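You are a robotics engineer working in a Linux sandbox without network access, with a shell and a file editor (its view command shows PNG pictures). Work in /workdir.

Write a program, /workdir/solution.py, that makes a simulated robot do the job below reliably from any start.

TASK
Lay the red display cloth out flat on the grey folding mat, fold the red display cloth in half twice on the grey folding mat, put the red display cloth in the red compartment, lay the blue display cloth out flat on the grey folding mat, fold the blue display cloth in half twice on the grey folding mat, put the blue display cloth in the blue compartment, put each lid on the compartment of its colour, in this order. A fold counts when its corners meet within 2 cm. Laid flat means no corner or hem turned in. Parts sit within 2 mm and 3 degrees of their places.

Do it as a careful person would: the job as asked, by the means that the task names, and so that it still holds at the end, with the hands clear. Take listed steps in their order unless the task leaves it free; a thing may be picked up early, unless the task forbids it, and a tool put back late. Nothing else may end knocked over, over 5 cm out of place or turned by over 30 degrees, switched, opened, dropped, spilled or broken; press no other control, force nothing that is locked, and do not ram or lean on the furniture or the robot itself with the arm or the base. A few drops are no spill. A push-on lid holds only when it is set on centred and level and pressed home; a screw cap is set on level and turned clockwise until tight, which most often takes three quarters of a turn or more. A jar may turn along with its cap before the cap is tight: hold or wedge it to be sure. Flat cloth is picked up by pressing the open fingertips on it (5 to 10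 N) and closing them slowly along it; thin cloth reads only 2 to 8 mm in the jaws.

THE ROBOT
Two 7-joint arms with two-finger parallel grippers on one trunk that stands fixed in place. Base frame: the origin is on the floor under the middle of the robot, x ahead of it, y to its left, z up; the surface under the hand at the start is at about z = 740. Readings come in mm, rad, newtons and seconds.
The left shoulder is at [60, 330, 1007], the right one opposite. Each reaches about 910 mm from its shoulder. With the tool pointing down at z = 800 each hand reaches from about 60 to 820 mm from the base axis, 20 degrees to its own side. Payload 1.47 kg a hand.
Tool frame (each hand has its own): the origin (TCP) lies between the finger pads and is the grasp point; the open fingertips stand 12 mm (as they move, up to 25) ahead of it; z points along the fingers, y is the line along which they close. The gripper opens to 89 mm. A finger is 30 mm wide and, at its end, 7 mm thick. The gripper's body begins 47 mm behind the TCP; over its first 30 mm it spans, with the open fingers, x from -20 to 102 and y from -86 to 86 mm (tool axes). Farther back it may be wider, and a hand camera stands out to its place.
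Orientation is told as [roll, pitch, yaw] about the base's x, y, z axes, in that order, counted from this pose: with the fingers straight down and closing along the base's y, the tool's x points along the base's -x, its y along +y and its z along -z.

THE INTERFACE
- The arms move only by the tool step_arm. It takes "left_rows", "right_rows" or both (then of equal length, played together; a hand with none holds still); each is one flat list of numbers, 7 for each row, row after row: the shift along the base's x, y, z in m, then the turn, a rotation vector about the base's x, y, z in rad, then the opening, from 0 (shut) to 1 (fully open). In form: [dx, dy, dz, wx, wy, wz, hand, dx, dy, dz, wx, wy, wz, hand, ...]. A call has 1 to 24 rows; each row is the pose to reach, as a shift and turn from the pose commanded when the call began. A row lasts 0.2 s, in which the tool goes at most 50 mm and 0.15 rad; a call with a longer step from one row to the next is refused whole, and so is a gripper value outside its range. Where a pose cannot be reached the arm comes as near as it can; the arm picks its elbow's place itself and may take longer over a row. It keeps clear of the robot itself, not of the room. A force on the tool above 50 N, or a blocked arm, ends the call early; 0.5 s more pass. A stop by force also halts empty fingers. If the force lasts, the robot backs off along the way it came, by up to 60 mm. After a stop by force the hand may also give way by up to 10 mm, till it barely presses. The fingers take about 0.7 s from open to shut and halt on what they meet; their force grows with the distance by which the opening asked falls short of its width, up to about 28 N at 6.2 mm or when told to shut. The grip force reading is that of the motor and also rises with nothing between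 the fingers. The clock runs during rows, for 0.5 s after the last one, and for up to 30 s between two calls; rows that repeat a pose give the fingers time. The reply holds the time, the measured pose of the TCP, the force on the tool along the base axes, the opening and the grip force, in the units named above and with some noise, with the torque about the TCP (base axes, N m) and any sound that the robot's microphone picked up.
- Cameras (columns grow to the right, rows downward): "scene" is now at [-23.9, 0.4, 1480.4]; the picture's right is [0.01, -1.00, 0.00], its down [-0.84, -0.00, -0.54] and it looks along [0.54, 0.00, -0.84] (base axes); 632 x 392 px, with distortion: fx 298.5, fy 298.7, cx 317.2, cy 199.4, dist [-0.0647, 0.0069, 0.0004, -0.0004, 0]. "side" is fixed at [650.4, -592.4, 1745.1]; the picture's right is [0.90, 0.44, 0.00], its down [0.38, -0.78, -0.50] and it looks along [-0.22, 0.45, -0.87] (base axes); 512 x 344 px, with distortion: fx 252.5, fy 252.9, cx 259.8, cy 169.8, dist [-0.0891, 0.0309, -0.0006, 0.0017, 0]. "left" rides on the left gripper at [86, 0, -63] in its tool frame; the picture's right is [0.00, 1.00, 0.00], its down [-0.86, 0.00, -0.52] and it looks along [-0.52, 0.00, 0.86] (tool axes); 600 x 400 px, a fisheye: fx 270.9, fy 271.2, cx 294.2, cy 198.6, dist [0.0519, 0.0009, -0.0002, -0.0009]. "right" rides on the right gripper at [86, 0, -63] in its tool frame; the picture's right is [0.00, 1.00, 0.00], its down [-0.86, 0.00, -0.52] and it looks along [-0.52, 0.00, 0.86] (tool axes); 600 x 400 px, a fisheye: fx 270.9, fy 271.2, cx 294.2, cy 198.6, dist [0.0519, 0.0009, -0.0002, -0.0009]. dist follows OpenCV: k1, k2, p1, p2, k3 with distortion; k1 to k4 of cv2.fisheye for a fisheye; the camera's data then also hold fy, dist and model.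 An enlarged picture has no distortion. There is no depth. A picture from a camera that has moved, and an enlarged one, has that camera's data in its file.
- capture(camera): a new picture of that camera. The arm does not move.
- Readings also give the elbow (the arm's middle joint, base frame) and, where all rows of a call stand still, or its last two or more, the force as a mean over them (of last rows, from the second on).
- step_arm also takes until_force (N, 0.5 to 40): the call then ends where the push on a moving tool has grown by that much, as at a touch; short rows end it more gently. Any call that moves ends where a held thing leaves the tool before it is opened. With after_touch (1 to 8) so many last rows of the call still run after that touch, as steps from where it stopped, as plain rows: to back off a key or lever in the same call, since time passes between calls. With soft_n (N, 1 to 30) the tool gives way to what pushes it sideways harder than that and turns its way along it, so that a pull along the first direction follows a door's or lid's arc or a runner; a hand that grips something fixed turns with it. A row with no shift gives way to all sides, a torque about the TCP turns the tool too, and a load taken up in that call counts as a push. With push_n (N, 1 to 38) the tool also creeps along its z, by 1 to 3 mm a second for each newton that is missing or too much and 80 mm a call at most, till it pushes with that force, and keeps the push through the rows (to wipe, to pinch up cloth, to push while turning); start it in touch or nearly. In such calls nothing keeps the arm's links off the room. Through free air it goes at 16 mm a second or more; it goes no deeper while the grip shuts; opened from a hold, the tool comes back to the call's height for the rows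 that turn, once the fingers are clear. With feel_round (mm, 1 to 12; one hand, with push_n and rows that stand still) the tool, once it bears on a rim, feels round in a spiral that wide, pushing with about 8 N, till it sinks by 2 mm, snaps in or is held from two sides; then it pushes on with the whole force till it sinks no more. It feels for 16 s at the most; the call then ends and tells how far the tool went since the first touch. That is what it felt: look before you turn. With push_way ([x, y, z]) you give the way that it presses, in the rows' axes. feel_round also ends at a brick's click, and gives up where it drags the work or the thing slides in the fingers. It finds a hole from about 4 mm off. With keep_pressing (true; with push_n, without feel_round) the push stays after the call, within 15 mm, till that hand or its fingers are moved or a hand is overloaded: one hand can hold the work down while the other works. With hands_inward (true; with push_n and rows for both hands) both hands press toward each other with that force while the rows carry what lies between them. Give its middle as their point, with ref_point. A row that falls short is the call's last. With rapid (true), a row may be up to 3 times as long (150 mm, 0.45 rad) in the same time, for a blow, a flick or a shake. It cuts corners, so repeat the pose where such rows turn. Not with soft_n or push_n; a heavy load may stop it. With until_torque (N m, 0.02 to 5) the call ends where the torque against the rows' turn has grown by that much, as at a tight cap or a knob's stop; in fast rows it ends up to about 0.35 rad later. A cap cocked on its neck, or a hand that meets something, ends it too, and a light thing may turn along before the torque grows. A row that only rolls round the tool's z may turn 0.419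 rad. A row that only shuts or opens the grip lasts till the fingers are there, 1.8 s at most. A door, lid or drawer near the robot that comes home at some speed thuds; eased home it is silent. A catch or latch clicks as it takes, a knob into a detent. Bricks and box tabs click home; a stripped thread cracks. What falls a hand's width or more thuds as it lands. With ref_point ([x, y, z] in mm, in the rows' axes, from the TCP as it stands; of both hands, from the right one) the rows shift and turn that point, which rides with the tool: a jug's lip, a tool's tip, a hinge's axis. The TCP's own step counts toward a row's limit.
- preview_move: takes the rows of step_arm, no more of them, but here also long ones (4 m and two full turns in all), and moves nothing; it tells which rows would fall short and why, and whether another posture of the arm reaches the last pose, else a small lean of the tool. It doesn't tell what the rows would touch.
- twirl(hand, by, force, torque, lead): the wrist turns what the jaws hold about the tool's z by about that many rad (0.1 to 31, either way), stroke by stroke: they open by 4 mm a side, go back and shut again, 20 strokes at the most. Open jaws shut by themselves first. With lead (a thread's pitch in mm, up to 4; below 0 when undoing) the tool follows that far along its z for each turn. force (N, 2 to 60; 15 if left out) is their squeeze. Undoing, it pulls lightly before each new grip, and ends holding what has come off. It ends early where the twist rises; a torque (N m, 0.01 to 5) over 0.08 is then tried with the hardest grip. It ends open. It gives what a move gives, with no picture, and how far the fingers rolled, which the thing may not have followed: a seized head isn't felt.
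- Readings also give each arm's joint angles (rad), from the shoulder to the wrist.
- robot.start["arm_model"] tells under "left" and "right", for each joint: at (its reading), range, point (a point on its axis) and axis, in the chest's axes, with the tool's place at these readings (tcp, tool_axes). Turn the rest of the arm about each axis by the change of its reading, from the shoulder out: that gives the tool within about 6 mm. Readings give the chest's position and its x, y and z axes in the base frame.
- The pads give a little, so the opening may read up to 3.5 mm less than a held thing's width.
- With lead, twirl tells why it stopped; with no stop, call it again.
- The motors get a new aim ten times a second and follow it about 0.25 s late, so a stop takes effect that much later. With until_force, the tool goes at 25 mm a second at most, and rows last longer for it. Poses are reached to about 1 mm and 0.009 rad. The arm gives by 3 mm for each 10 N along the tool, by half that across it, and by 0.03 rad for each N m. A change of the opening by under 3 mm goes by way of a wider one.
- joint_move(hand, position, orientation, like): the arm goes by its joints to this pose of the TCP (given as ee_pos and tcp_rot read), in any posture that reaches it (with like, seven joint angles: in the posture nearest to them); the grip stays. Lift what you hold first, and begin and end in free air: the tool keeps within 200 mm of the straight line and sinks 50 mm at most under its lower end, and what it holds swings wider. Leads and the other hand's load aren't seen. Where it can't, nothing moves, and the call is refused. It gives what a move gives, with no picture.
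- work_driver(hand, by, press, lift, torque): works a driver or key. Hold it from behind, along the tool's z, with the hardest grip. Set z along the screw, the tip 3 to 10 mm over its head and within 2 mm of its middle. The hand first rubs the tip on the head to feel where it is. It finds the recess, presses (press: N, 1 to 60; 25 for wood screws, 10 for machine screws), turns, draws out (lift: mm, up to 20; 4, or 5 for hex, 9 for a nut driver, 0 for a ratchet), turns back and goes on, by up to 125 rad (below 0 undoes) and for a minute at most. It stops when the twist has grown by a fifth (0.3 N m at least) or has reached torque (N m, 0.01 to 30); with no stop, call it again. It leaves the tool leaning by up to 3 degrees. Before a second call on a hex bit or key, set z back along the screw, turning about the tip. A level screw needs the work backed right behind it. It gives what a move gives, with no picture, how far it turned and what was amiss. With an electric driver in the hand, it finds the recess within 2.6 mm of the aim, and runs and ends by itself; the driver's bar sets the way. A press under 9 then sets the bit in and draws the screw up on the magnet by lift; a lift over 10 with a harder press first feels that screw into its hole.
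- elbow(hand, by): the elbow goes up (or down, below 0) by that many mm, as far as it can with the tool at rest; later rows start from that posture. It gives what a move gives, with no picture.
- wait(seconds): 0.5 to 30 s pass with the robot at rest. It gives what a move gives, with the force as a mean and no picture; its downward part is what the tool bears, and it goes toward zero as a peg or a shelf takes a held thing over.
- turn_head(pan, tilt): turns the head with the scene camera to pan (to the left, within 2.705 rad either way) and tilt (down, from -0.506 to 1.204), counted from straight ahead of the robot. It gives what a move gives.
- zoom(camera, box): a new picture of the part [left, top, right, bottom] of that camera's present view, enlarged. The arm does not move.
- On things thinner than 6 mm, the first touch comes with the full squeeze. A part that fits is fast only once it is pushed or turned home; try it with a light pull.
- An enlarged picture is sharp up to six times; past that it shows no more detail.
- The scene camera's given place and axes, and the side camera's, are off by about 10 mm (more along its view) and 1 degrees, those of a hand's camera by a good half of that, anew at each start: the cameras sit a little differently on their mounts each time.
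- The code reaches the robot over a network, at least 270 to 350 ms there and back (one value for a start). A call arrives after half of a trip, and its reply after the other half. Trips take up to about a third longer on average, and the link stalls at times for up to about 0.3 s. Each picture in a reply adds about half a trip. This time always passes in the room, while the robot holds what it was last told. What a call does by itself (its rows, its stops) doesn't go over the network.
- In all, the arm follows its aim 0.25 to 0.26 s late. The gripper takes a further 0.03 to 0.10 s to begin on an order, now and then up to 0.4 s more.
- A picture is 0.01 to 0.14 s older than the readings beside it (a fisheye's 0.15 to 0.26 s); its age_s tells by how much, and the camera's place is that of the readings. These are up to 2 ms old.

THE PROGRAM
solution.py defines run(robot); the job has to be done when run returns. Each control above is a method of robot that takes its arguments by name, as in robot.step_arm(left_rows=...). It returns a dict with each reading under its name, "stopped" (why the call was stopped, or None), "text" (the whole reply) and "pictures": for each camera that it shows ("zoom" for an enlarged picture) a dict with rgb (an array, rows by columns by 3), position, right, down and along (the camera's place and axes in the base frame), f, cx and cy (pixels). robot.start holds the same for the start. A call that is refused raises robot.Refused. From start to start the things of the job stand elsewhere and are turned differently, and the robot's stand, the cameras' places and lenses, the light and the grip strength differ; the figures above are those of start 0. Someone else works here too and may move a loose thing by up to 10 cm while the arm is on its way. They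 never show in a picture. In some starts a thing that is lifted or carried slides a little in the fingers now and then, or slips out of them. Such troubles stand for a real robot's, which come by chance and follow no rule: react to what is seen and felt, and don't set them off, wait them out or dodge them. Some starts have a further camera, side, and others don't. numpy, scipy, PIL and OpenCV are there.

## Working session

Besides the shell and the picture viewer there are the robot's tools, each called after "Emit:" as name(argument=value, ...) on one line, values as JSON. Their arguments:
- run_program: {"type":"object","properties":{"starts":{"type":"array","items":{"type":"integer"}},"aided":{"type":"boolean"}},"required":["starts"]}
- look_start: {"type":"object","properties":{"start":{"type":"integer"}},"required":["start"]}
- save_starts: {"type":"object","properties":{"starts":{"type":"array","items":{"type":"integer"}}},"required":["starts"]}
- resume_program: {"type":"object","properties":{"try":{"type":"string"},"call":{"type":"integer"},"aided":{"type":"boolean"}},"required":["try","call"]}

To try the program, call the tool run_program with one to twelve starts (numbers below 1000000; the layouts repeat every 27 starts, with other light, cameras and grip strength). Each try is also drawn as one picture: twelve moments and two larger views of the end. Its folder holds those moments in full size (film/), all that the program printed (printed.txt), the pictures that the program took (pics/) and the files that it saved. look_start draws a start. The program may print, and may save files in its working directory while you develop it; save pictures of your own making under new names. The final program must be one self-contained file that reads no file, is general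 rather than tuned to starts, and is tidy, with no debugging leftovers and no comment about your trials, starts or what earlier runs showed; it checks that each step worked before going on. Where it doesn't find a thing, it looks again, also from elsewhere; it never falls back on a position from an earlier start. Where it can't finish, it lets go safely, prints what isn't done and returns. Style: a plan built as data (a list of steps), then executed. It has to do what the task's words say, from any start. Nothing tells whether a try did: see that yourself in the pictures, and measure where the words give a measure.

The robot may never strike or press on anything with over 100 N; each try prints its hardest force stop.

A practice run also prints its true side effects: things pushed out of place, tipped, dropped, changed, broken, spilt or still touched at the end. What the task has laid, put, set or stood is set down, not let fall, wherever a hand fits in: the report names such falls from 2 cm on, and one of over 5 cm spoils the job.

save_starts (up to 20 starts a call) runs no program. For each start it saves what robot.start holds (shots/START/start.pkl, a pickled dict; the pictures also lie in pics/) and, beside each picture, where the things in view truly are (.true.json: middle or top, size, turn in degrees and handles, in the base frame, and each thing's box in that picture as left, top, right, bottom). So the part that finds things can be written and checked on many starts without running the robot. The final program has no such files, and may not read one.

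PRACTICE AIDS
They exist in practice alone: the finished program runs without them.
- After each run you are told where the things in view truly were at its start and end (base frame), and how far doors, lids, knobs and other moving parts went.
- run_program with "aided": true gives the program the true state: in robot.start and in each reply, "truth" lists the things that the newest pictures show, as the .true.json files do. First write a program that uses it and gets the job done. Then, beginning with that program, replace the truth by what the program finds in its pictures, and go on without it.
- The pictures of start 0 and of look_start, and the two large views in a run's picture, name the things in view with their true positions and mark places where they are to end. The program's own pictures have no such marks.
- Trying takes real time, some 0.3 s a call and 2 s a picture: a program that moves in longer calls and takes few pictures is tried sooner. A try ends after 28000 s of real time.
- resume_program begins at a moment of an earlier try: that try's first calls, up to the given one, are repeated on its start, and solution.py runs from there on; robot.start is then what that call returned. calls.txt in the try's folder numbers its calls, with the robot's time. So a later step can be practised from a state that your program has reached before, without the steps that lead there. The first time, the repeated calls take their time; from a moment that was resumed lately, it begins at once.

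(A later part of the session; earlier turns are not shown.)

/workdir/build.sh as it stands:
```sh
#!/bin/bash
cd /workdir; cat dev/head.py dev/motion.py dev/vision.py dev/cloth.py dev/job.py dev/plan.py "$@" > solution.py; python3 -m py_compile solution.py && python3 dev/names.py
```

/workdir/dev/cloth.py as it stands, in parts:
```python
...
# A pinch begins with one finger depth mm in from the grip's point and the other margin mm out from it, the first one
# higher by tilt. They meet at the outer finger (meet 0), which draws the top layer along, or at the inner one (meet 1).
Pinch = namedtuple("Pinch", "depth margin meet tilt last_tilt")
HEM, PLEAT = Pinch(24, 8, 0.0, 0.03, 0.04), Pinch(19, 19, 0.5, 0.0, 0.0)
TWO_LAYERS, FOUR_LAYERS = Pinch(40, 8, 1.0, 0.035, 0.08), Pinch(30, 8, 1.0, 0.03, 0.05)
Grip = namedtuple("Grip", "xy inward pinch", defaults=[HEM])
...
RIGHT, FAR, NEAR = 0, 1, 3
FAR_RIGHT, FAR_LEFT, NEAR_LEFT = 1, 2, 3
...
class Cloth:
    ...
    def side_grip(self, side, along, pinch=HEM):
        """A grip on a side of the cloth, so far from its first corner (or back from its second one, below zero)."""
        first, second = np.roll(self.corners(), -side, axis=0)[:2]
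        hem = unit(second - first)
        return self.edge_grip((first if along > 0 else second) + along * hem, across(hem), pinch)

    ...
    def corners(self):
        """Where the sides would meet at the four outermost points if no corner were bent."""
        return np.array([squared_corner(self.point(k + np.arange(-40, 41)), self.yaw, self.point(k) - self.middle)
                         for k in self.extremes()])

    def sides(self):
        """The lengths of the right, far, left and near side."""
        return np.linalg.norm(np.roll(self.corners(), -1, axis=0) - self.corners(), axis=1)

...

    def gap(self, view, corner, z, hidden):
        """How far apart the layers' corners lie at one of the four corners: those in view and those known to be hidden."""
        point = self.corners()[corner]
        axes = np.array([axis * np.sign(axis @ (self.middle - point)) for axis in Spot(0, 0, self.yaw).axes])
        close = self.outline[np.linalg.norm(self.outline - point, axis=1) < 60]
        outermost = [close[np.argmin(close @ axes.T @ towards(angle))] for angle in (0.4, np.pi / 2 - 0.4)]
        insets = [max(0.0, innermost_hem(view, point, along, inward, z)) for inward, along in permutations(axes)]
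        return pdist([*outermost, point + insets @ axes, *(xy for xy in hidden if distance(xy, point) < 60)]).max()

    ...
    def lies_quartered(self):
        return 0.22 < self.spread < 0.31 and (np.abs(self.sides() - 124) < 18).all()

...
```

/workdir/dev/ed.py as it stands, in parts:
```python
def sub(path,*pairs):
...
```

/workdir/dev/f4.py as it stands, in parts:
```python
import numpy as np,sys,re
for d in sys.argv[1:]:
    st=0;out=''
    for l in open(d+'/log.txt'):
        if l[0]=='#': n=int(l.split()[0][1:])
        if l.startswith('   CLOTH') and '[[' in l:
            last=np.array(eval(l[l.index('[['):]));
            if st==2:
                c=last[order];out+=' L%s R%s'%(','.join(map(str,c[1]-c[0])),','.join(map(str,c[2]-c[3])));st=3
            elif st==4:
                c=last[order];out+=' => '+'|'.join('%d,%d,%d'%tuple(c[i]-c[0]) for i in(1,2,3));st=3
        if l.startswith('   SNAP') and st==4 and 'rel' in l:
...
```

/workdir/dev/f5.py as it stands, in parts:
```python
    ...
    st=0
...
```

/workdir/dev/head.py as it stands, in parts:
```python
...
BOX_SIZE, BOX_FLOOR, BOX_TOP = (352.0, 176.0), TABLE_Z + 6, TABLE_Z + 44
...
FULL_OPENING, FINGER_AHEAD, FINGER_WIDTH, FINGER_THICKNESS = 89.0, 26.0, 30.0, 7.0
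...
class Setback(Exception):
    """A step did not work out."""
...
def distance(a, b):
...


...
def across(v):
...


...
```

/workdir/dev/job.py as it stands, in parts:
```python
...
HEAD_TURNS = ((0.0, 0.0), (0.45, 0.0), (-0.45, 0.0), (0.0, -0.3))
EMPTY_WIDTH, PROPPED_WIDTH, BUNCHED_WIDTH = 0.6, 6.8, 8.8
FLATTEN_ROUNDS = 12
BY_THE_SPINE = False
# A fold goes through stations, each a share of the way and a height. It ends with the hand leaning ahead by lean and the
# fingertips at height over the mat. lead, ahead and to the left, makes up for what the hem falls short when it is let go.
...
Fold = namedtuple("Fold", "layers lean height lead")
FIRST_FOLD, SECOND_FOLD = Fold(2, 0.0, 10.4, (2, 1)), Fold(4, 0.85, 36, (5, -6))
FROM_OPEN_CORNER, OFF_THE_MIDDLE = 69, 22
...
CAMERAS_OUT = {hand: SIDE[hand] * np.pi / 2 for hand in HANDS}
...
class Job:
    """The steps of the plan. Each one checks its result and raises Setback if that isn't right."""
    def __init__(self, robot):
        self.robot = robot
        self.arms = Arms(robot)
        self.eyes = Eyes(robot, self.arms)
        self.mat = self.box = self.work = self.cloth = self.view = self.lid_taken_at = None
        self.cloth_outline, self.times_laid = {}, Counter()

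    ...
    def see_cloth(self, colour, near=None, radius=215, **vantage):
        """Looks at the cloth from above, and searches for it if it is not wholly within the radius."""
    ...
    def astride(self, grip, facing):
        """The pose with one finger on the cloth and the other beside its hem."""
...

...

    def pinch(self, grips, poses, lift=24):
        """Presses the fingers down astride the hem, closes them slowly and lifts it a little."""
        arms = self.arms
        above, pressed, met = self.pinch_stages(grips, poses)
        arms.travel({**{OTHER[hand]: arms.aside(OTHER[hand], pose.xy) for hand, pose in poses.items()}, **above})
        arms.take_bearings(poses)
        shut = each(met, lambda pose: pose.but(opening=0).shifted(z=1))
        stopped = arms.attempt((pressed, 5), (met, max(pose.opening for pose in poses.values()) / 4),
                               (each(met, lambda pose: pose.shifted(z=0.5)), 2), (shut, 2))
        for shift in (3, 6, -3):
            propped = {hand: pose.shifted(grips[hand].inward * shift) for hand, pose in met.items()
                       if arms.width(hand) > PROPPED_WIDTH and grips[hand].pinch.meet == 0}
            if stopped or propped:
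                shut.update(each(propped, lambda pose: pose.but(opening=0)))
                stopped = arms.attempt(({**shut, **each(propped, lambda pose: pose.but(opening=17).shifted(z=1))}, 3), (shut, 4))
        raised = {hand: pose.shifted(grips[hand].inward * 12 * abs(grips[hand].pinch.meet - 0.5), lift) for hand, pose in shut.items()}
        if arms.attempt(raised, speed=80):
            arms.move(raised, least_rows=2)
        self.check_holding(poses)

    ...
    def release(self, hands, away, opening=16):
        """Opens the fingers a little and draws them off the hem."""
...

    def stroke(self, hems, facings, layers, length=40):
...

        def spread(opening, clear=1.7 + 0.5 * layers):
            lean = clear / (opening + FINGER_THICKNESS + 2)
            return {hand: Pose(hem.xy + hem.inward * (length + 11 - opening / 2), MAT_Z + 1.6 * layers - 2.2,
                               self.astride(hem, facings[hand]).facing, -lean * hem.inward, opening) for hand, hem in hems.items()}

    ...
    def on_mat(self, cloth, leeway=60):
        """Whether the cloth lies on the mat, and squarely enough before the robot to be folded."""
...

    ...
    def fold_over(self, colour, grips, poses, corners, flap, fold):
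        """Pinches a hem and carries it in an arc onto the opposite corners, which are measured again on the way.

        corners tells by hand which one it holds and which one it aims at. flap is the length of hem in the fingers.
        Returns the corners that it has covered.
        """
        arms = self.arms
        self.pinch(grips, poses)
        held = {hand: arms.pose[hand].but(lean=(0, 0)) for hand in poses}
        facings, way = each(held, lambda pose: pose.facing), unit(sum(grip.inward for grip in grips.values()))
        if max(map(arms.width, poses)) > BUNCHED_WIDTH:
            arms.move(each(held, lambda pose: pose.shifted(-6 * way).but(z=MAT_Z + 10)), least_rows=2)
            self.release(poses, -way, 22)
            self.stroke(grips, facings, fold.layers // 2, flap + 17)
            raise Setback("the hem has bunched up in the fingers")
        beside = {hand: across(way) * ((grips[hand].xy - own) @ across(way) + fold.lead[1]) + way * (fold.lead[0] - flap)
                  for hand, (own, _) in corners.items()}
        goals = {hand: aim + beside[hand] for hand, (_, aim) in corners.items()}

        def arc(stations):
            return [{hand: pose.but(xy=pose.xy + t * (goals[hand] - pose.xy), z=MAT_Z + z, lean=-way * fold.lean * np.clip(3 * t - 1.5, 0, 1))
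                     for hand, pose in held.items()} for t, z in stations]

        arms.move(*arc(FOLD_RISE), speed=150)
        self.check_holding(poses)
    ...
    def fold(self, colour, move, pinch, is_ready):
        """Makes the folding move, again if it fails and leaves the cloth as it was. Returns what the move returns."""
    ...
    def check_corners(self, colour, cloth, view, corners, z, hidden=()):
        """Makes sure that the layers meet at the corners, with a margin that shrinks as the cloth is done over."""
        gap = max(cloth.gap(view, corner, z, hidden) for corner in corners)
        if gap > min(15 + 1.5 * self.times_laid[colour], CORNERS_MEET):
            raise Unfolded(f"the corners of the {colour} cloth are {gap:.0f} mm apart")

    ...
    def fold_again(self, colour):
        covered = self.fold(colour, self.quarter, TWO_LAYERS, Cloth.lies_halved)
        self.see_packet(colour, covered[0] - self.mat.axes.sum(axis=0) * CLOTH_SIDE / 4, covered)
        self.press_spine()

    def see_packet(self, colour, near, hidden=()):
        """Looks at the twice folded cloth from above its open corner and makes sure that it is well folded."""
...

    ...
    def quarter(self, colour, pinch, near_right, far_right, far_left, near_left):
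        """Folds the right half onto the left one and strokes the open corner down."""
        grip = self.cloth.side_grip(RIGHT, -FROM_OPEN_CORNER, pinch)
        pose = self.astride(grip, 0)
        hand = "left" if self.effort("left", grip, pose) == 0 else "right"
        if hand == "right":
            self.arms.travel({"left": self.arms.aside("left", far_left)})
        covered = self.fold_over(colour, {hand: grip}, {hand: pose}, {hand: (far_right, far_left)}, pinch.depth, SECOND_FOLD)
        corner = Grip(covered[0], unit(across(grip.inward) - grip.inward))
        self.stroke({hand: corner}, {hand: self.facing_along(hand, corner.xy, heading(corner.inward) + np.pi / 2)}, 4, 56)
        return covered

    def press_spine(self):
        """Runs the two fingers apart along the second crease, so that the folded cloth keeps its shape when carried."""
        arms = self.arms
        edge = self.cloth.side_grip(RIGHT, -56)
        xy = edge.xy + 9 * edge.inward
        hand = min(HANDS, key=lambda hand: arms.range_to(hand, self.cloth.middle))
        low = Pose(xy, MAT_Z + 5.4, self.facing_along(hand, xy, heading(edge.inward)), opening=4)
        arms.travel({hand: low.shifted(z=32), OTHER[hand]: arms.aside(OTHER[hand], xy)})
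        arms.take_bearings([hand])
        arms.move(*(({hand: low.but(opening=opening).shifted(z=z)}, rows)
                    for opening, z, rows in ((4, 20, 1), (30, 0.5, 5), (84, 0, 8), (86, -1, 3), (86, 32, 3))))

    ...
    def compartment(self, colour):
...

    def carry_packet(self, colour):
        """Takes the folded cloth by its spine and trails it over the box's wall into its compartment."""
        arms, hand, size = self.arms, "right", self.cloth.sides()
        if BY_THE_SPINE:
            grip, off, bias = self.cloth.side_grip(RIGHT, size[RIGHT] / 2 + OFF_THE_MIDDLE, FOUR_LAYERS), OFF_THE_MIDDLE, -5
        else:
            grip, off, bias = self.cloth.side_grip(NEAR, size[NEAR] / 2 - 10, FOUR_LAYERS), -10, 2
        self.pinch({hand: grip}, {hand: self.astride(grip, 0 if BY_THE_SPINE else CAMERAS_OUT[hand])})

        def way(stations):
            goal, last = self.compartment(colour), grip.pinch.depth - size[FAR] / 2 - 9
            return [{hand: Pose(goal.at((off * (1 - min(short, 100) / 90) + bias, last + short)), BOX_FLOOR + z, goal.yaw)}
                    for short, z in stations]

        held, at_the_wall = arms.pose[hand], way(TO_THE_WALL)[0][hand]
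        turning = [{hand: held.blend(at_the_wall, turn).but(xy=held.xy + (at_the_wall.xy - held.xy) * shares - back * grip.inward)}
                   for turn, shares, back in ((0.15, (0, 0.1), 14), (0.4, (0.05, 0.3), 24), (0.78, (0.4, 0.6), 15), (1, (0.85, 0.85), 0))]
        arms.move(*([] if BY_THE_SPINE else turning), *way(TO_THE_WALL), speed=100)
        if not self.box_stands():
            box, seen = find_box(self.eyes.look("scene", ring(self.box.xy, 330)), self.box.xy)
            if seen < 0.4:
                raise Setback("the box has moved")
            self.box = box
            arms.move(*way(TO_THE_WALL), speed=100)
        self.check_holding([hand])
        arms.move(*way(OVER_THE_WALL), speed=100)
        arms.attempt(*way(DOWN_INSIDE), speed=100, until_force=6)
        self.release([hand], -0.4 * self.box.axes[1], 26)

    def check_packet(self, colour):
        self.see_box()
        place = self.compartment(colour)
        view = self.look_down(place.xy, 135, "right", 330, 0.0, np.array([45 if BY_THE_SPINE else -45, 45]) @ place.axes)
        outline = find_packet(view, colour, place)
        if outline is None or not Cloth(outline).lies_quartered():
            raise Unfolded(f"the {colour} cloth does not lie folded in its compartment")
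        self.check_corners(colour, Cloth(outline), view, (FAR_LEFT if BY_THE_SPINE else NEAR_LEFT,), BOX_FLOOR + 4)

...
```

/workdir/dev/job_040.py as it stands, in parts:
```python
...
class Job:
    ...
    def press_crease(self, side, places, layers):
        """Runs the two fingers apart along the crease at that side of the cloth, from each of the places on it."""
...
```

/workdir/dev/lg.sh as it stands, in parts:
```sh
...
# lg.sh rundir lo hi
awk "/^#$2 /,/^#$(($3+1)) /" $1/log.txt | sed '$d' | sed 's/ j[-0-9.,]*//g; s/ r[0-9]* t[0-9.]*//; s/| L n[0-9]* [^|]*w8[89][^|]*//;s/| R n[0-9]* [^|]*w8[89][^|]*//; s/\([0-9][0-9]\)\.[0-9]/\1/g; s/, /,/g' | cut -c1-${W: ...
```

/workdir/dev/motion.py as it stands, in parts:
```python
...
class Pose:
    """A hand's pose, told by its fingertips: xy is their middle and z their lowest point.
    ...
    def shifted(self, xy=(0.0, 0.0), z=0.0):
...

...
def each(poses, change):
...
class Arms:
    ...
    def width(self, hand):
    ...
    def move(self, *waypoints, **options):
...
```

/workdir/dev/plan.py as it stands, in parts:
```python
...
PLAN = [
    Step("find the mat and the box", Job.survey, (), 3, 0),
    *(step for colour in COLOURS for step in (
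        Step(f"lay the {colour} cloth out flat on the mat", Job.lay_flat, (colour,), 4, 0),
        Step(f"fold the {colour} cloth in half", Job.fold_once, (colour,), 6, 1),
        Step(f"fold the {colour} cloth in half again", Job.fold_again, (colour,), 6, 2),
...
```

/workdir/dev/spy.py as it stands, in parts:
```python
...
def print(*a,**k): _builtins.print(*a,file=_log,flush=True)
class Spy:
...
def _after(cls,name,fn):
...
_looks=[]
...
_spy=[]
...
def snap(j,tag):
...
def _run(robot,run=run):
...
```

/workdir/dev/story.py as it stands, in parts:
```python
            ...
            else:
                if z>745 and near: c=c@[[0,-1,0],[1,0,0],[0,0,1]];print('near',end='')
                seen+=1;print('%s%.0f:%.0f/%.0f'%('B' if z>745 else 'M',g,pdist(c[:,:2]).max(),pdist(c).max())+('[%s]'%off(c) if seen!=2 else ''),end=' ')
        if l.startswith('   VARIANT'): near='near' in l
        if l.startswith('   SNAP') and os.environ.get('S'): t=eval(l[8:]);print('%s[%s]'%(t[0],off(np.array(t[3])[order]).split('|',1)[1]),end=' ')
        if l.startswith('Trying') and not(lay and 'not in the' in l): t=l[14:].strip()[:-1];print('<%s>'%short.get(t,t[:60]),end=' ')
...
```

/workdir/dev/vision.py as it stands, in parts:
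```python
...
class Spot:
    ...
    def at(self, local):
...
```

```bash
cd /workdir; for f in dev/job_040.py dev/job_041.py; do sed -n '/    def stroke/,/    def smooth/p' $f | grep -v '^$' | grep -vE 'above|else:|"""'; done; python3 dev/f4.py runs/041*; echo; python3 dev/f5.py runs/041* | cut -c1-100; grep -h HEIGHT runs/042*/log.txt | sed 's/np.float64//g; s/\([0-9]\.[0-9]\)[0-9]*/\1/g' | tr -d "\n' " ; ls runs | sed 's/_.*//' | uniq -c | awk '{printf "%s:%s ", $2,$1}'
```

```text
    def stroke(self, hems, facings, layers, length=40, floor=MAT_Z):
        arms = self.arms
        def spread(opening, clear=1 + 0.5 * layers):
            lean = clear / (opening + FINGER_THICKNESS + 2)
            return {hand: Pose(hem.xy + hem.inward * (length + 11 - opening / 2), floor + 1.2 * layers - 3,
                               self.astride(hem, facings[hand]).facing, -lean * hem.inward, opening) for hand, hem in hems.items()}
        arms.take_bearings(hems)
        arms.move((spread(4), 4), spread(12), spread(26), spread(length), spread(length, 0),
                  (spread(length, 0), IRONING_ROWS), least_rows=2)
        arms.move(*(each(spread(length + wider), lambda pose: pose.shifted(z=z)) for wider, z in ((3, 8), (12, 18), (12, 36))), least_rows=2)
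    def smooth_corners(self, cloth):
    def stroke(self, hems, facings, layers, length=40):
        arms = self.arms
        def spread(opening, clear=1.4 + 0.7 * layers):
            lean = clear / (opening + FINGER_THICKNESS + 2)
            return {hand: Pose(hem.xy + hem.inward * (length + 11 - opening / 2), MAT_Z + 0.8 * layers - 2.8,
                               self.astride(hem, facings[hand]).facing, -lean * hem.inward, opening) for hand, hem in hems.items()}
        arms.take_bearings(hems)
        lifting = (each(spread(length + wider), lambda pose: pose.shifted(z=z)) for wider, z in ((3, 8), (12, 18), (12, 36)))
        arms.move((spread(4), 4), spread(12), spread(26), spread(length), spread(length, 0), (spread(length, 0), 4), *lifting, least_rows=2)
    def smooth_corners(self, cloth):

1r67 w2.0w2.4>w2.0w2.4 L4,1,13 R2,4,11 w10.7>w10.7 => 4,1,13|-1,-255,12|2,-257,0 w10.7>w10.7 => 4,1,13|-2,-255,13|2,-257,0 w6.2>w4.8 => 8,0,10|-9,-3,3|14,-12,14
1r198 w2.3w2.1>w2.7w2.1 L-10,15,11 R22,15,5
1r256
1r316 w2.5w2.3>w2.5w2.3 L-9,1,16 R11,7,7 w4.3>w4.1 => 0,1,4|5,5,5|0,4,19
12r75 w7.5w2.2>w7.5w2.2 L4,-6,10 R7,2,12 w3.9>w3.8 => 4,-5,2|8,9,1|3,-3,9
12r186 w2.3w2.3>w2.3w2.3 L13,-4,4 R11,14,9 w3.8>w3.8 => 13,0,3|6,-1,3|-2,-7,12
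12r279 w2.6w1.8>w2.6w1.8 L10,-4,-1 R6,10,6 w3.6>w3.6 => 11,-2,0|19,6,0|17,2,11
12b372 w2.2w2.9>w2.2w2.9 L3,-11,11 R9,10,11 w4.4>w4.4 => 3,-16,2|8,1,0|1,0,13
13r78 w1.5w1.9>w1.5w1.9 L-8,-4,9 R-4,3,0 w3.2>w3.2 => -7,-1,3|-7,4,2|2,-9,3
14r65 w2.8w2.4>w2.8w2.4 L9,0,5 R15,9,2
14r135 w1.1w2.0>w1.1w2.0 L-5,1,4 R0,4,1 w9.7>w9.2 => -5,0,3|9,-255,-1|4,-258,2 w4.0>w3.7 => -53,-11,0|-3,23,6|30,118,9
14r240 w2.1w1.7>w2.1w1.7 L-13,1,2 R4,8,-3 w6.7>w2.3 => -13,4,1|-11,7,7|30,-63,-4
14r325 w2.3w2.0>w2.3w2.0 L-3,2,8 R2,8,4 w10.3>w10.3 => -3,1,9|-25,-251,3|-30,-254,0 w3.1>w3.1 => -2,0,2|7,8,5|5,1,18
16r165 w1.7w2.0>w1.7w2.0 L-1,-3,1 R1,11,7 w9.5>w9.5 => -1,-3,1|-8,-251,5|-16,-258,-5 w3.8>w3.8 => -1,-3,2|3,3,5|14,53,7
16r276 w2.1w2.8>w2.1w2.8 L-1,-2,3 R9,7,8 w3.5>w3.5 => -2,-2,2|-14,26,-1|-12,-4,20
17r66 w1.5w1.7>w1.5w1.7 L-3,1,1 R-7,5,0 w6.2>w4.8 => -2,2,1|-4,1,8|4,-5,7
17r206 w3.0w1.5>w3.0w1.5 L9,-2,5 R-6,9,-4 w9.1>w9.1 => 10,-2,5|-7,-247,-3|-1,-253,-2 w3.5>w3.5 => 8,-2,1|-3,5,6|2,0,1
17b313 w1.5w1.8>w1.5w1.8 L-6,4,2 R-7,5,3 w9.6>w9.6 => -6,3,2|-39,-251,7|-32,-255,-1
18r63 w1.8w2.3>w1.8w2.3 L3,-3,4 R13,10,0
18r148 w2.2w1.9>w2.2w1.9 L-22,-8,5 R2,-1,5 w4.4>w4.0 => -21,-8,4|0,14,-2|0,11,3
2r71 w2.9w2.6>w2.9w2.6 L21,5,13 R29,13,6
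2r166 w1.9w2.6>w1.9w2.6 L-5,7,1 R-6,7,16 w4.1>w3.6 => -5,7,1|-1,6,2|-2,3,11
2r276 w2.0w2.6>w2.0w2.6 L0,5,3 R3,8,8 w4.7>w4.5 => 1,5,2|3,10,2|18,6,14
22r66 w2.4w1.9>w2.4w1.9 L-6,3,14 R1,6,1 w5.0>w4.8 => -2,2,11|-12,12,9|-8,1,8
22r145 w2.4w1.7>w2.4w1.7 L-12,-2,14 R1,1,1 w3.4>w3.2 => -4,-2,5|-10,19,3|0,1,5
22r220 w1.8w2.7>w1.8w2.7 L-4,-2,1 R5,6,10 w3.4>w3.4 => -4,-1,2|-14,-1,3|0,-6,18
22b337 w2.4w2.5>w2.4w2.5 L7,-4,4 R10,7,7 w4.8>w4.8 => 7,-2,0|0,24,6|-6,21,9
41_1 67 .99 top7 c4,3,1,1 z4,1,5,1 -> .99 top7 c1,1,1,1 z3,1,4,1
41_1 183 .96 top13 c1,3,2,3 z13,9,10,1 -> .94 top39 c8,4,2,5 z39,7,8,-1
41_1 198 .98 top8 c2,2,2,2 z1,1,6,1 -> .99 top7 c1,2,1,2 z2,1,6,1
41_1 241 .94 top14 c1,3,4,2 z12,1,13,11 -> .94 top37 c10,3,2,3 z37,1,11,11
41_1 256 .98 top13 c1,3,4,1 z10,1,1,1 -> .0 top8 c1,2,2,2 z4,1,1,1
41_1 284 .92 top18 c5,4,2,5 z8,1,1,1 -> .94 top16 c1,2,2,3 z4,1,1,1
41_1 301 .96 top14 c1,2,1,2 z12,1,7,12 -> .94 top32 c7,2,1,2 z32,1,6,13
41_1 316 .97 top12 c3,2,2,4 z8,1,1,1 -> .96 top11 c1,2,2,3 z5,1,1,1
41_12 75 .96 top22 c1,4,2,14 z1,22,6,12 -> .96 top12 c2,2,1,2 z1,6,4,8
41_12 171 .97 top14 c3,5,2,4 z1,2,6,9 -> .97 top11 c2,2,3,5 z-1,2,2,0
41_12 186 .98 top13 c7,1,5,3 z6,12,13,5 -> .98 top11 c2,1,2,1 z1,9,8,5
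41_12 279 .95 top15 c15,2,4,11 z15,4,9,12 -> .96 top12 c2,2,2,3 z7,2,7,12
41_12 372 .94 top14 c1,3,2,2 z1,10,8,1 -> .95 top13 c1,2,1,2 z1,7,7,1
41_13 78 .95 top14 c1,12,3,4 z7,13,1,8 -> .98 top14 c1,3,2,2 z1,14,1,5
41_14 65 .98 top12 c3,1,1,3 z1,12,4,2 -> .98 top8 c1,1,1,1 z1,8,4,2
41_14 135 .97 top14 c6,6,2,1 z14,4,1,6 -> .98 top13 c2,2,2,1 z13,4,1,6
41_14 225 .98 top13 c2,3,3,6 z1,1,8,12 -> .93 top13 c2,2,2,3 z1,1,6,5
41_14 240 .98 top15 c2,1,2,4 z15,7,5,1 -> .95 top14 c2,1,2,5 z13,7,5,1
41_14 309 .95 top14 c2,2,2,7 z13,7,1,12 -> .98 top12 c2,2,2,8 z11,5,1,10
41_14 325 .98 top16 c8,3,7,4 z16,1,1,8 -> .97 top10 c2,2,3,1 z4,1,1,5
41_16 67 .96 top13 c4,3,3,2 z1,1,4,12 -> .98 top14 c2,2,2,4 z1,1,4,13
41_16 84 .98 top14 c3,1,4,4 z14,6,1,1 -> .97 top15 c3,1,3,4 z15,6,1,1
41_16 99 .97 top13 c2,3,4,2 z1,1,2,12 -> .99 top14 c1,2,1,4 z1,1,2,13
41_16 116 .98 top14 c3,2,4,3 z13,3,1,1 -> .95 top33 c2,2,2,5 z33,3,1,-1
41_16 133 .97 top13 c3,3,3,1 z1,1,2,12 -> .97 top11 c3,2,3,2 z-4,1,1,11
41_16 150 .96 top14 c2,1,4,2 z13,6,1,1 -> .95 top37 c2,1,3,4 z37,6,1,-2
41_16 165 .96 top13 c3,2,1,3 z1,1,9,13 -> .98 top14 c2,2,1,3 z1,1,7,14
41_16 260 .92 top15 c14,2,4,3 z10,15,1,6 -> .94 top13 c3,1,2,1 z13,6,1,5
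41_16 276 .97 top11 c1,5,1,9 z5,1,1,11 -> .97 top8 c1,3,1,2 z1,1,1,7
41_17 66 .94 top14 c2,1,3,1 z12,9,5,12 -> .97 top14 c2,1,1,1 z13,5,3,11
41_17 179 .95 top15 c6,2,1,14 z15,14,9,11 -> .37 top63 c9,1,8,18 z11,30,14,1
41_17 206 .95 top16 c11,2,11,1 z9,15,16,16 -> .98 top15 c4,1,3,1 z12,9,15,5
41_17 313 .92 top14 c3,1,3,1 z12,1,1,14 -> .96 top14 c5,2,2,2 z14,1,1,14
41_17 386 .9 top14 c2,1,12,1 z14,2,13,1 -> .92 top17 c2,1,4,1 z17,2,17,1
41_18 63 .97 top14 c1,8,1,4 z1,10,4,10 -> .98 top12 c2,3,1,2 z1,6,4,6
41_18 148 .96 top11 c2,9,5,1 z1,9,1,2 -> .97 top9 c2,5,3,1 z1,6,1,2
41_18 265 .96 top13 c1,5,13,5 z9,7,3,1 -> .94 top11 c2,1,9,2 z7,5,2,1
41_18 285 .94 top15 c4,3,2,6 z15,1,9,3 -> .98 top13 c1,2,1,10 z11,1,7,4
41_18 302 .96 top14 c3,2,6,3 z13,5,11,1 -> .87 top37 c4,2,7,4 z36,4,10,-1
41_18 318 .95 top14 c2,3,1,8 z14,1,10,6 -> .97 top13 c1,2,1,10 z11,1,8,4
41_18 335 .95 top14 c2,1,5,3 z13,5,11,1 -> .66 top29 c2,14,5,13 z11,1,4,1
41_2 71 .95 top14 c6,1,2,1 z14,9,1,6 -> .95 top11 c2,1,2,1 z11,6,1,1
41_2 166 .95 top17 c3,1,3,3 z1,5,6,17 -> .96 top11 c2,1,2,1 z1,2,6,7
41_2 276 .95 top14 c1,1,8,1 z2,1,5,14 -> .96 top12 c1,2,3,1 z2,1,6,9
41_2 342 .95 top14 c6,3,2,20 z5,7,1,1 -> .97 top9 c2,2,1,13 z2,7,1,1
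41_22 66 .95 top23 c7,1,3,3 z23,13,1,1 -> .98 top15 c2,1,1,2 z15,9,1,1
41_22 145 .94 top14 c3,3,2,3 z4,10,2,1 -> .95 top12 c1,1,1,3 z3,9,1,1
41_22 220 .97 top13 c3,5,3,3 z7,1,4,11 -> .97 top10 c1,3,1,2 z5,1,4,10
41_22 337 .97 top11 c2,4,3,8 z9,1,1,8 -> .98 top11 c1,3,3,2 z5,1,1,7
41_3 64 .93 top20 c6,18,3,3 z6,1,3,1 -> .93 top11 c1,19,2,1 z5,1,4,1
41_3 90 .94 top14 c6,18,1,4 z3,1,10,14 -> .96 top13 c1,17,1,1 z4,1,8,12
41_3 117 .95 top22 c12,2,3,2 z22,4,1,1 -> .96 top17 c3,1,2,2 z17,3,1,1
41_3 201 .92 top22 c1,9,3,7 z17,18,3,8 -> .86 top29 c4,11,5,2 z5,14,2,3
41_3 216 .95 top18 c1,9,3,9 z6,18,3,8 -> .96 top17 c2,5,2,2 z2,17,2,4
41_3 305 .9 top15 c3,8,1,14 z15,1,10,14 -> .91 top16 c1,3,1,3 z5,1,5,16
41_3 320 .94 top12 c10,2,6,1 z12,5,1,1 -> .97 top12 c3,2,3,2 z12,3,1,1
41_3 336 .93 top14 c4,2,6,3 z14,3,1,1 -> .94 top13 c2,1,2,2 z9,3,1,1
41_6 55 .97 top12 c1,3,2,6 z6,8,1,2 -> .97 top7 c1,2,1,1 z2,5,1,1
41_6 138 .98 top11 c2,10,1,4 z1,11,8,2 -> .98 top14 c1,3,1,2 z1,14,7,1
41_8 98 .96 top16 c9,1,2,5 z16,7,1,1 -> .97 top13 c3,1,2,2 z13,6,1,1
41_8 177 .97 top21 c17,2,2,2 z9,3,21,1 -> .99 top10 c2,2,1,2 z7,3,10,1
41_8 260 .93 top16 c3,21,4,3 z16,1,12,1 -> .81 top39 c6,25,5,2 z6,1,9,1
41_8 277 .94 top20 c1,19,2,9 z5,20,1,9 -> .97 top11 c2,2,1,2 z1,8,1,11
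41_8 386 .96 top9 c13,2,4,2 z7,1,8,1 -> .96 top7 c2,2,1,2 z6,1,7,1
HEIGHT{left:-0.5,right:-0.7}HEIGHT{left:-0.7,right:-0.7}HEIGHT{left:-0.7,right:-0.4}HEIGHT{left:-0.8,right:-0.5}HEIGHT{left:-0.6,right:-0.6}HEIGHT{left:-0.5,right:-0.9}HEIGHT{left:-0.8,right:-0.6}HEIGHT{left:-1.0,right:-0.6}HEIGHT{left:-0.8,right:-0.6}HEIGHT{left:-0.5,right:-0.7}HEIGHT{left:-0.7,right:-0.5}HEIGHT{left:-0.7,right:-0.9}003:1 004:3 005:12 006:1 007:6 008:12 009:12 010:4 011:1 012:1 013:1 014:1 015:1 016:1 017:1 018:8 019:1 020:1 021:1 022:12 023:10 024:1 025:1 026:12 027:1 028:1 029:1 030:1 031:1 032:1 033:1 034:1 035:12 036:1 037:1 038:1 039:1 040:12 041:12 042:12 Traceback (most recent call last):
  File "/workdir/dev/f4.py", line 14, in <module>
    if 'pinch<fold_over' in l: ws=[x for x in l.split() if x[0]=='w' and float(x[1:])<30]
                                                                         ~~~~~^^^^^^^
ValueError: could not convert string to float: 'as'
```

```bash
cd /workdir; grep -h '!!' runs/04[12]*/log.txt | sed 's/.*!! //; s/[0-9.]\+/N/g' | sort | uniq -c | sort -rn | cut -c1-200 | head -12; grep -n -B3 -A3 -iE '50 N|above|overload' runs/042_start7/log.txt | grep -v zoom | sed 's/ j[-0-9.,]*//g; s/ r[0-9]* t[0-9.]*//' | cut -c1-330 | head -14; grep -B3 -A2 'would meet' runs/042_start26/log.txt | sed 's/ j[-0-9.,]*//g; s/ r[0-9]* t[0-9.]*//' | cut -c1-250
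```

```text
    215 stops so far: N
    173 stopped in row N (left hand): the force on the tool changed by as much as was asked; the commanded pose now lies on the row's line,as far along as the tool got
    130 stops so far: N,the hardest at N N
     74 stopped in row N (right hand): the force on the tool changed by as much as was asked; the commanded pose now lies on the row's line,as far along as the tool got
     11 stopped in row N (left hand): the held thing left the tool; the commanded pose is now the measured one
      7 stops so far: N / stopped in row N (left hand): the force on the tool changed by as much as was asked; the commanded pose now lies on the row's line,as far along as the tool got
      7 stopped in row N (right hand): the held thing left the tool; the commanded pose is now the measured one
      5 stops so far: N,the hardest at N N / stopped in row N (left hand): the force on the tool changed by as much as was asked; the commanded pose now lies on the row's line,as far along as the tool
      2 stops so far: N,the hardest at N N / stopped in row N (right hand): the force on the tool changed by as much as was asked; the commanded pose now lies on the row's line,as far along as the too
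      1 stops so far: N,the hardest at N N / stopped in row N (right hand): the held thing left the tool; the commanded pose is now the measured one
      1 stops so far: N,the hardest at N N / stopped in row N (left hand): the held thing left the tool; the commanded pose is now the measured one
      1 stops so far: N,the hardest at N N / stopped in row N (left hand): the force on the tool passed its limit at N N (the readings are from after the stop); the commanded pose is now the measured 
153-   CLOTH red spread 0.48 sides [  8. 281. 206. 344.] cut [10.  3. 30.  2.] TRUE 0.46 766.0 [[582, 31, 743], [407, 179, 745], [577, 7, 743], [438, -154, 764]]
154-#120 pinch<lay_flat  | L n19 [409.7,163.6,787.5] F[0,1,1] w31.6 g0 | R n19 [568.2,36.4,788.1] F[0,-1,0] w32.1 g0
155:#121 pinch<lay_flat  | L n17 [419.7,169.2,766.0] F[-1,0,0] w5.1 g0 | R n17 [577.2,42.8,769.6] F[-1,0,1] w5.9 g0 !! stops so far: 1,the hardest at 50 N / stopped in row 12 (left hand): the force on the tool passed its limit at 50 N (the readings are from after the stop); the commanded pose is now the measured one
156:#122 pinch<lay_flat  | L n7 [420.8,171.1,764.8] F[-1,0,3] w2.5 g28 | R n7 [581.5,46.5,768.6] F[-3,-2,13] w0.7 g24 !! stops so far: 1,the hardest at 50 N
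157:#123 pinch<lay_flat  | L n2 [417.0,169.4,787.1] F[0,0,0] w2.5 g28 | R n2 [574.7,42.1,783.4] F[1,-1,0] w0.3 g23 !! stops so far: 1,the hardest at 50 N
158-Trying again: the cloth is not in the fingers.
159:#124 let_go<lay_flat  | L n1 [417.2,169.3,779.6] F[1,0,-1] w2.5 g28 !! stops so far: 1,the hardest at 50 N
160:#125 let_go<lay_flat  | L n3 [417.1,169.2,784.0] F[0,1,0] w39.3 g0 | R n3 [574.5,42.4,788.1] F[0,-1,0] w39.6 g0 !! stops so far: 1,the hardest at 50 N
161:#126 look_down<see_cloth  | L n11 [445.8,127.9,1065.0] F[0,0,0] w88.3 g0 | R n11 [479.9,-325.7,950.9] F[-1,-1,-1] w89.0 g0 !! stops so far: 1,the hardest at 50 N
163:#128 look_down<see_cloth  | L n2 [470.1,80.0,1067.7] F[0,-1,-1] w88.3 g0 | R n2 [478.2,-373.9,949.8] F[0,0,0] w89.0 g0 !! stops so far: 1,the hardest at 50 N
165-   CLOTH red spread 0.49 sides [  6. 276. 215. 336.] cut [ 8.  2. 25.  1.] TRUE 0.47 765.0 [[599, 49, 743], [409, 184, 743], [597, 27, 743], [452, -140, 762]]
166:#130 pinch<lay_flat  | L n15 [458.6,-133.9,786.9] F[0,-1,1] w39.1 g0 | R n15 [458.0,-532.8,950.4] F[-1,0,0] w89.0 g0 !! stops so far: 1,the hardest at 50 N
167:#131 pinch<lay_flat  | L n19 [472.6,-147.6,768.2] F[-1,0,11] w1.6 g27 !! stops so far: 1,the hardest at 50 N
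168:#132 pinch<lay_flat  | L n2 [467.4,-142.4,784.6] F[0,0,0] w1.6 g28 !! stops so far: 1,the hardest at 50 N
#54 pinch<lay_flat  | L n2 [494.6,0.7,787.9] F[0,0,0] w31.6 g0 | R n2 [385.3,-123.0,786.2] F[1,-1,-1] w31.5 g0
#55 pinch<lay_flat  | L n17 [507.0,-11.9,767.8] F[-4,3,14] w1.8 g24 | R n17 [403.4,-118.1,766.9] F[-4,0,6] w3.1 g4
#56 pinch<lay_flat  | L n2 [501.3,-6.7,784.6] F[0,0,0] w1.8 g24 | R n2 [397.5,-119.5,788.3] F[1,1,0] w3.5 g5
Trying again: the hands would meet.
#57 let_go<lay_flat  | L n1 [501.6,-7.0,777.9] F[0,0,0] w1.8 g24 | R n1 [397.9,-119.2,780.4] F[0,-1,0] w3.5 g5
#58 let_go<lay_flat  | L n3 [501.6,-6.8,782.5] F[-1,0,0] w40.0 g0 | R n3 [398.1,-119.0,785.1] F[0,0,-1] w39.7 g0
```

```bash
cd /workdir/dev; cp job.py job_042.py; cp cloth.py cloth_042.py; cat ed.py; python3 - <<'E'
from ed import sub
sub('cloth',
'''# higher by tilt. They meet at the outer finger (meet 0), which draws the top layer along, or at the inner one (meet 1).
Pinch = namedtuple("Pinch", "depth margin meet tilt last_tilt")''',
'''# higher by tilt. They meet at the outer finger (meet 0), which draws the top layer along, or at the inner one (meet 1).
Pinch = namedtuple("Pinch", "depth margin meet tilt last_tilt")''',
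'Pinch(30, 8, 1.0, 0.03, 0.05)','Pinch(34, 8, 1.0, 0.03, 0.05)',
('    def gap(','        point = self.corners()[corner]'),
'''    def layers(self, view, corner, z, hidden):
        """Where the layers' own corners lie, counted from one of the four corners: those in view and those known to be hidden."""
''',
'''return pdist([*outermost, point + insets @ axes, *(xy for xy in hidden if distance(xy, point) < 60)]).max()''',
'''return np.array([*outermost, point + insets @ axes, *(xy for xy in hidden if distance(xy, point) < 60)]) - point''',
'(np.abs(self.sides() - 124) < 18)','(np.abs(self.sides() - 122) < 24)')
sub('job',
'EMPTY_WIDTH, PROPPED_WIDTH, BUNCHED_WIDTH = 0.6, 6.8, 8.8','EMPTY_WIDTH, PACKET_WIDTH, PROPPED_WIDTH, BUNCHED_WIDTH = 0.6, 2.9, 6.8, 8.8',
'BY_THE_SPINE = False\n','PRESSED_SIDE = NEAR\n',
'Fold(2, 0.0, 10.4, (2, 1)), Fold(4, 0.85, 36, (5, -6))','Fold(2, 0.0, 10.4, (1, 1)), Fold(4, 0.85, 36, (1, -9))',
'69, 22','69, 14',
'''        def spread(opening, clear=1.7 + 0.5 * layers):
            lean = clear / (opening + FINGER_THICKNESS + 2)''',
'''        def spread(opening, clear=min(3 * layers - 0.5, 8)):
            lean = min(clear / (opening + FINGER_THICKNESS + 2), 0.2)''',
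('        lifting = (each(spread','\n    def smooth_corners'),
'''        peeled = spread(length + 16, 8)
        arms.move((spread(4), 4), spread(12), spread(26), spread(length - 4), spread(length, 0), (spread(length, 0), 4),
                  spread(length + 3, 6), peeled, (each(peeled, lambda pose: pose.shifted(z=32)), 4), least_rows=2)
''',
'''    def pinch(self, grips, poses, lift=24):''','''    def pinch(self, grips, poses, least_width=0.0):''',
'''        raised = {hand: pose.shifted(grips[hand].inward * 12 * abs(grips[hand].pinch.meet - 0.5), lift) for hand, pose in shut.items()}
''','''        if min(map(arms.width, poses)) < least_width:
            self.release(poses, np.zeros(2), 20)
            raise Setback("the fingers did not get all the layers")
        raised = {hand: pose.shifted(grips[hand].inward * 12 * abs(grips[hand].pinch.meet - 0.5), 24) for hand, pose in shut.items()}
''',
'''        beside = {hand: across(way) * ((grips[hand].xy - own) @ across(way) + fold.lead[1]) + way * (fold.lead[0] - flap)
''','''        slipped = {hand: np.interp(arms.width(hand), (1.7, 2.5), (7, 0)) for hand in poses}
        beside = {hand: across(way) * ((grips[hand].xy - own) @ across(way) + fold.lead[1]) + way * (fold.lead[0] - flap + slipped[hand])
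''',
'''flap is the length of hem in the fingers.
        Returns the corners''','''flap is the length of hem in the fingers,
        less what has slipped where they read thin. Returns the corners''',
'''        gap = max(cloth.gap(view, corner, z, hidden) for corner in corners)
''','''        self.layers = {corner: cloth.layers(view, corner, z, hidden) for corner in corners}
        gap = max(pdist(points).max() for points in self.layers.values())
''',
'self.cloth = self.view = self.lid','self.cloth = self.layers = self.view = self.lid',
'''CLOTH_SIDE / 4, covered)
        self.press_spine()''','''CLOTH_SIDE / 4, covered + self.layers[FAR_LEFT])
        self.press_crease()''',
'self.see_packet(colour, covered[0] -','self.see_packet(colour, covered -',
'''        covered = self.fold_over(colour, {hand: grip}, {hand: pose}, {hand: (far_right, far_left)}, pinch.depth, SECOND_FOLD)
        corner = Grip(covered[0],''','''        right, left = ((self.layers[corner].min(axis=0) + self.layers[corner].max(axis=0)) / 2 for corner in (FAR_RIGHT, FAR_LEFT))
        covered, = self.fold_over(colour, {hand: grip}, {hand: pose}, {hand: (far_right + right - left, far_left)}, pinch.depth, SECOND_FOLD)
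        corner = Grip(covered,''',
('    def press_spine','        xy = edge.xy + 9'),
'''    def press_crease(self):
        """Runs the two fingers apart along the first crease, so that the folded cloth keeps its shape when carried."""
        arms = self.arms
        edge = self.cloth.side_grip(PRESSED_SIDE, 56 if PRESSED_SIDE == NEAR else -56)
''',
('        """Takes the folded cloth by its spine','        held, at_the_wall'),
'''        """Takes the folded cloth by its first crease, swings it round and trails it over the box's wall into its compartment."""
        arms, hand, size = self.arms, "right", self.cloth.sides()
        grip = self.cloth.side_grip(NEAR, size[NEAR] / 2 - OFF_THE_MIDDLE, FOUR_LAYERS)
        self.pinch({hand: grip}, {hand: self.astride(grip, CAMERAS_OUT[hand])}, PACKET_WIDTH)

        def way(stations):
            goal, last = self.compartment(colour), grip.pinch.depth - size[RIGHT] / 2 - 9
            return [{hand: Pose(goal.at((2 - OFF_THE_MIDDLE + min(short, 100) / 9, last + short)), BOX_FLOOR + z, goal.yaw)}
                    for short, z in stations]

''',
'*([] if BY_THE_SPINE else turning)','*turning',
'np.array([45 if BY_THE_SPINE else -45, 45])','np.array([-45, 45])',
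'(FAR_LEFT if BY_THE_SPINE else NEAR_LEFT,)','(NEAR_LEFT,)')
E
cat > exp12.py <<'E'
def _gap(self,g,view,corner,z,hidden):
    r=_spy[0];t=r.truth.get(_looks[-1]['colour']+' display cloth',{})
    print('   GAP',(r.n,_looks[-1]['colour'],'four' if self.spread<.4 else 'half%d'%corner,z,round(float(pdist(g).max()),1),self.sides().round().tolist(),t.get('own_corners')))
    print('   LAYERS',g.round().astype(int).tolist())
_after(Cloth,'layers',_gap)
def run(robot):
    r=Spy(robot,2100)
    try: _run(r)
    except BaseException: print(_tb.format_exc()[-900:])
E
cat > exp13.py <<'E'
def run(robot):
    r=Spy(robot,1700);k=[r.id]
    def again(j,c):
        global PRESSED_SIDE,OFF_THE_MIDDLE
        k[0]+=1;OFF_THE_MIDDLE=(14,26)[k[0]%2];PRESSED_SIDE=(NEAR,RIGHT)[k[0]//2%2];print('   VARIANT near',OFF_THE_MIDDLE,'RxxN'[PRESSED_SIDE]);j.fold_again(c)
    strict=Job.check_corners
    def lax(j,*a):
        try: strict(j,*a)
        except Unfolded:
            if max(pdist(p).max() for p in j.layers.values())>26: raise
    Job.check_corners=lax
    _after(Job,'release',lambda j,res,*a:_sys._getframe(2).f_code.co_name=='fold_over' and snap(j,'rel'+_sys._getframe(3).f_code.co_name[0]))
    _after(Job,'box_stands',lambda j,res,*a:snap(j,'wall'))
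    PLAN[:]=[s._replace(action={'fold_again':again}.get(s.action.__name__,s.action)) for s in PLAN[:-2]]
    try: _run(r)
    except BaseException: print(_tb.format_exc()[-900:])
E
python3 - <<'E'
s=open('story.py').read()
s=s.replace("near='near' in l","print(''.join(l.split()[2:]),end=' ')")
s=s.replace("t=eval(l[8:]);print(","t=eval(l[8:]);c=np.array(t[3])[order];print('(%d,%d,%d)(%d,%d,%d)'%(*c[2]-c[3],*c[1]-c[0]) if t[0]=='relh' else 'wall[%s]'%off(c@[[0,-1,0],[1,0,0],[0,0,1]]) if t[0]=='wall' else ")
s=s.replace(";print('near',end='')","")
open('story.py','w').write(s)
E
cd ..; ./build.sh dev/spy.py dev/exp12.py dev/exp13.py; cat dev/mock.py | head -70; timeout 500 python3 dev/mock.py 2>&1 | tail -20
```

```text
def sub(path,*pairs):
    path='/workdir/dev/'+path+'.py';s=open(path).read()
    for a,b in zip(pairs[::2],pairs[1::2]):
        if isinstance(a,tuple):
            assert s.count(a[0])==1,(s.count(a[0]),a[0]);i=s.index(a[0]);j=s.index(a[1],i+1) if a[1] else len(s);s=s[:i]+b+s[j:]
        else:
            assert s.count(a)==1,(s.count(a),a);s=s.replace(a,b)
    open(path,'w').write(s)
import pickle,sys,traceback
exec(''.join(open(f'/workdir/dev/{n}.py').read() for n in('head','motion','vision','cloth','job','plan')))
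class Fake:
    class Refused(Exception): pass
    def __init__(s,k):
        s.start=pickle.load(open(f'/workdir/shots/{k}/start.pkl','rb'));s.r=dict(s.start);s.rot={h:Rotation.from_euler('y',np.pi) for h in HANDS};s.rows=0
    def step_arm(s,**k):
        s.r=dict(s.r,stopped=None,text='')
        for h in HANDS:
            if h+'_rows' in k:
                R=np.reshape(k[h+'_rows'],(-1,7));assert len(R)<=24
                P=np.vstack([np.zeros(7),R]);assert np.linalg.norm(np.diff(P[:,:3],axis=0),axis=1).max()<=.05*(3 if k.get('rapid') else 1)
                row=R[min(1,len(R)-1)] if 'until_force' in k else R[-1]
                if 'until_force' in k: s.r['stopped']='force'
                s.r[h+'_ee_pos']=list(np.add(s.r[h+'_ee_pos'],row[:3]*1e3));s.rot[h]=Rotation.from_rotvec(row[3:6])*s.rot[h]
                s.r[h+'_tcp_rot']=list((s.rot[h]*Rotation.from_euler('y',-np.pi)).as_euler('xyz'));s.r[h+'_grip_width']=max(s.w,row[6]*89)
        s.rows+=len(R);return s.r
    w=2.2
    def joint_move(s,**k): return s.r
    def turn_head(s,**k): return s.r
    def wait(s,**k): return s.r
    def capture(s,camera): return {'pictures':{camera:s.start['pictures'][camera]}}
    def zoom(s,camera,box): return {'pictures':{'zoom':s.start['pictures'][camera]}}
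def rect(c,a,b):
    P=c+np.array([[-a,-b],[a,-b],[a,b],[-a,b],[-a,-b]])/2
    return Cloth(np.vstack([np.linspace(p,q,200,endpoint=False) for p,q in zip(P,P[1:])]))
find_corner=lambda v,c,near,*o:near
if __name__=='__main__':
  import time
  Cloth.gap=lambda *a:5
  for m in[(440,86),(490,-64),(640,86),(640,36),(590,-64),(440,-114),(540,-14)]:
    r=Fake(0);j=Job(r);j.mat=Spot(*m,0);j.box=Spot(m[0]-15,m[1]-283,0);j.work=Spot(*j.mat.at(np.clip(j.mat.local((480, 0)), (-46, -12), (35, 5))),0)
    def sc(colour,near=None,radius=215,**k):
        j.view=j.look_down(j.work.xy if near is None else near,radius,**k);j.cloth=nxt;j.cloth_outline[colour]=nxt.outline;return nxt
    j.see_cloth=sc;j.see_box=lambda hand='right':j.look_down(j.box.xy,230,hand,380,j.facing_along(hand,j.box.xy,np.pi/2));j.box_stands=lambda:False
    find_box=lambda *a:(j.box,1);find_packet=lambda v,c,p:rect(p.xy,128,128).outline
    try:
        nxt=rect(j.mat.at((50,150)),120,150);j.pull_aside('blue')
        nxt=rect(j.work.xy,250,250);sc('red');t=time.time();g=j.first_to_suit(nxt.pairs([],[.5]));print('%.1fs'%(time.time()-t),g[0]['right'].xy.round(),end='');nxt.single_grips([]);j.pinch(*g);j.spread_out();j.lay_flat('red');j.smooth_corners(nxt)
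        nxt=rect(j.work.xy+(42,0),124,250);j.fold_once('red')
        r.w=10
        with suppress(Setback): j.quarter('red',TWO_LAYERS,*nxt.corners())
        r.w=3;nxt=rect(j.work.xy+(42,62),124,124);j.fold_again('red');j.stow('red');j.stow('blue');j.take_out('red');j.take_out('blue');j.withdraw();print(m,'ok',r.rows)
    except Exception: print(m,traceback.format_exc()[-700:])
  File "<string>", line 1306, in check_corners
Unfolded: the corners of the red cloth are 17 mm apart

0.0s [ 600. -219.](440, -114) Traceback (most recent call last):
  File "/workdir/dev/mock.py", line 43, in <module>
    r.w=3;nxt=rect(j.work.xy+(42,62),124,124);j.fold_again('red');j.stow('red');j.stow('blue');j.take_out('red');j.take_out('blue');j.withdraw();print(m,'ok',r.rows)
                                                                  ~~~~~~^^^^^^^
  File "<string>", line 1413, in stow
  File "<string>", line 1394, in check_packet
  File "<string>", line 1306, in check_corners
Unfolded: the corners of the red cloth are 30 mm apart

0.0s [ 619. -119.](540, -14) Traceback (most recent call last):
  File "/workdir/dev/mock.py", line 40, in <module>
    nxt=rect(j.work.xy+(42,0),124,250);j.fold_once('red')
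                                       ~~~~~~~~~~~^^^^^^^
  File "<string>", line 1312, in fold_once
  File "<string>", line 1306, in check_corners
Unfolded: the corners of the red cloth are 29 mm apart
```

```bash
cd /workdir/dev; python3 - <<'E'
from ed import sub
sub('job',
'''        for misses in range(4):
            try:''','''        for misses in range(4):
            if not is_ready(self.cloth) or not self.on_mat(self.cloth, 110):
                break
            try:''',
'''            if not is_ready(self.see_cloth(colour, self.cloth.middle)) or not self.on_mat(self.cloth, 110):
                break
''','''            self.see_cloth(colour, self.cloth.middle)
''')
sub('mock','Cloth.gap=lambda *a:5','Cloth.layers=lambda *a:np.eye(2)')
E
cd ..; ./build.sh dev/spy.py dev/exp12.py dev/exp13.py; timeout 500 python3 dev/mock.py 2>&1 | tail -20
```

```text
0.0s [600. -36.](440, 86) ok 1026
0.0s [ 605. -169.](490, -64) ok 1103
0.1s [469. -36.](640, 86) ok 1034
0.1s [719. -86.](640, 36) ok 1053
0.0s [ 669. -169.](590, -64) ok 1095
0.0s [ 600. -219.](440, -114) ok 1093
0.0s [ 619. -119.](540, -14) ok 1091
```

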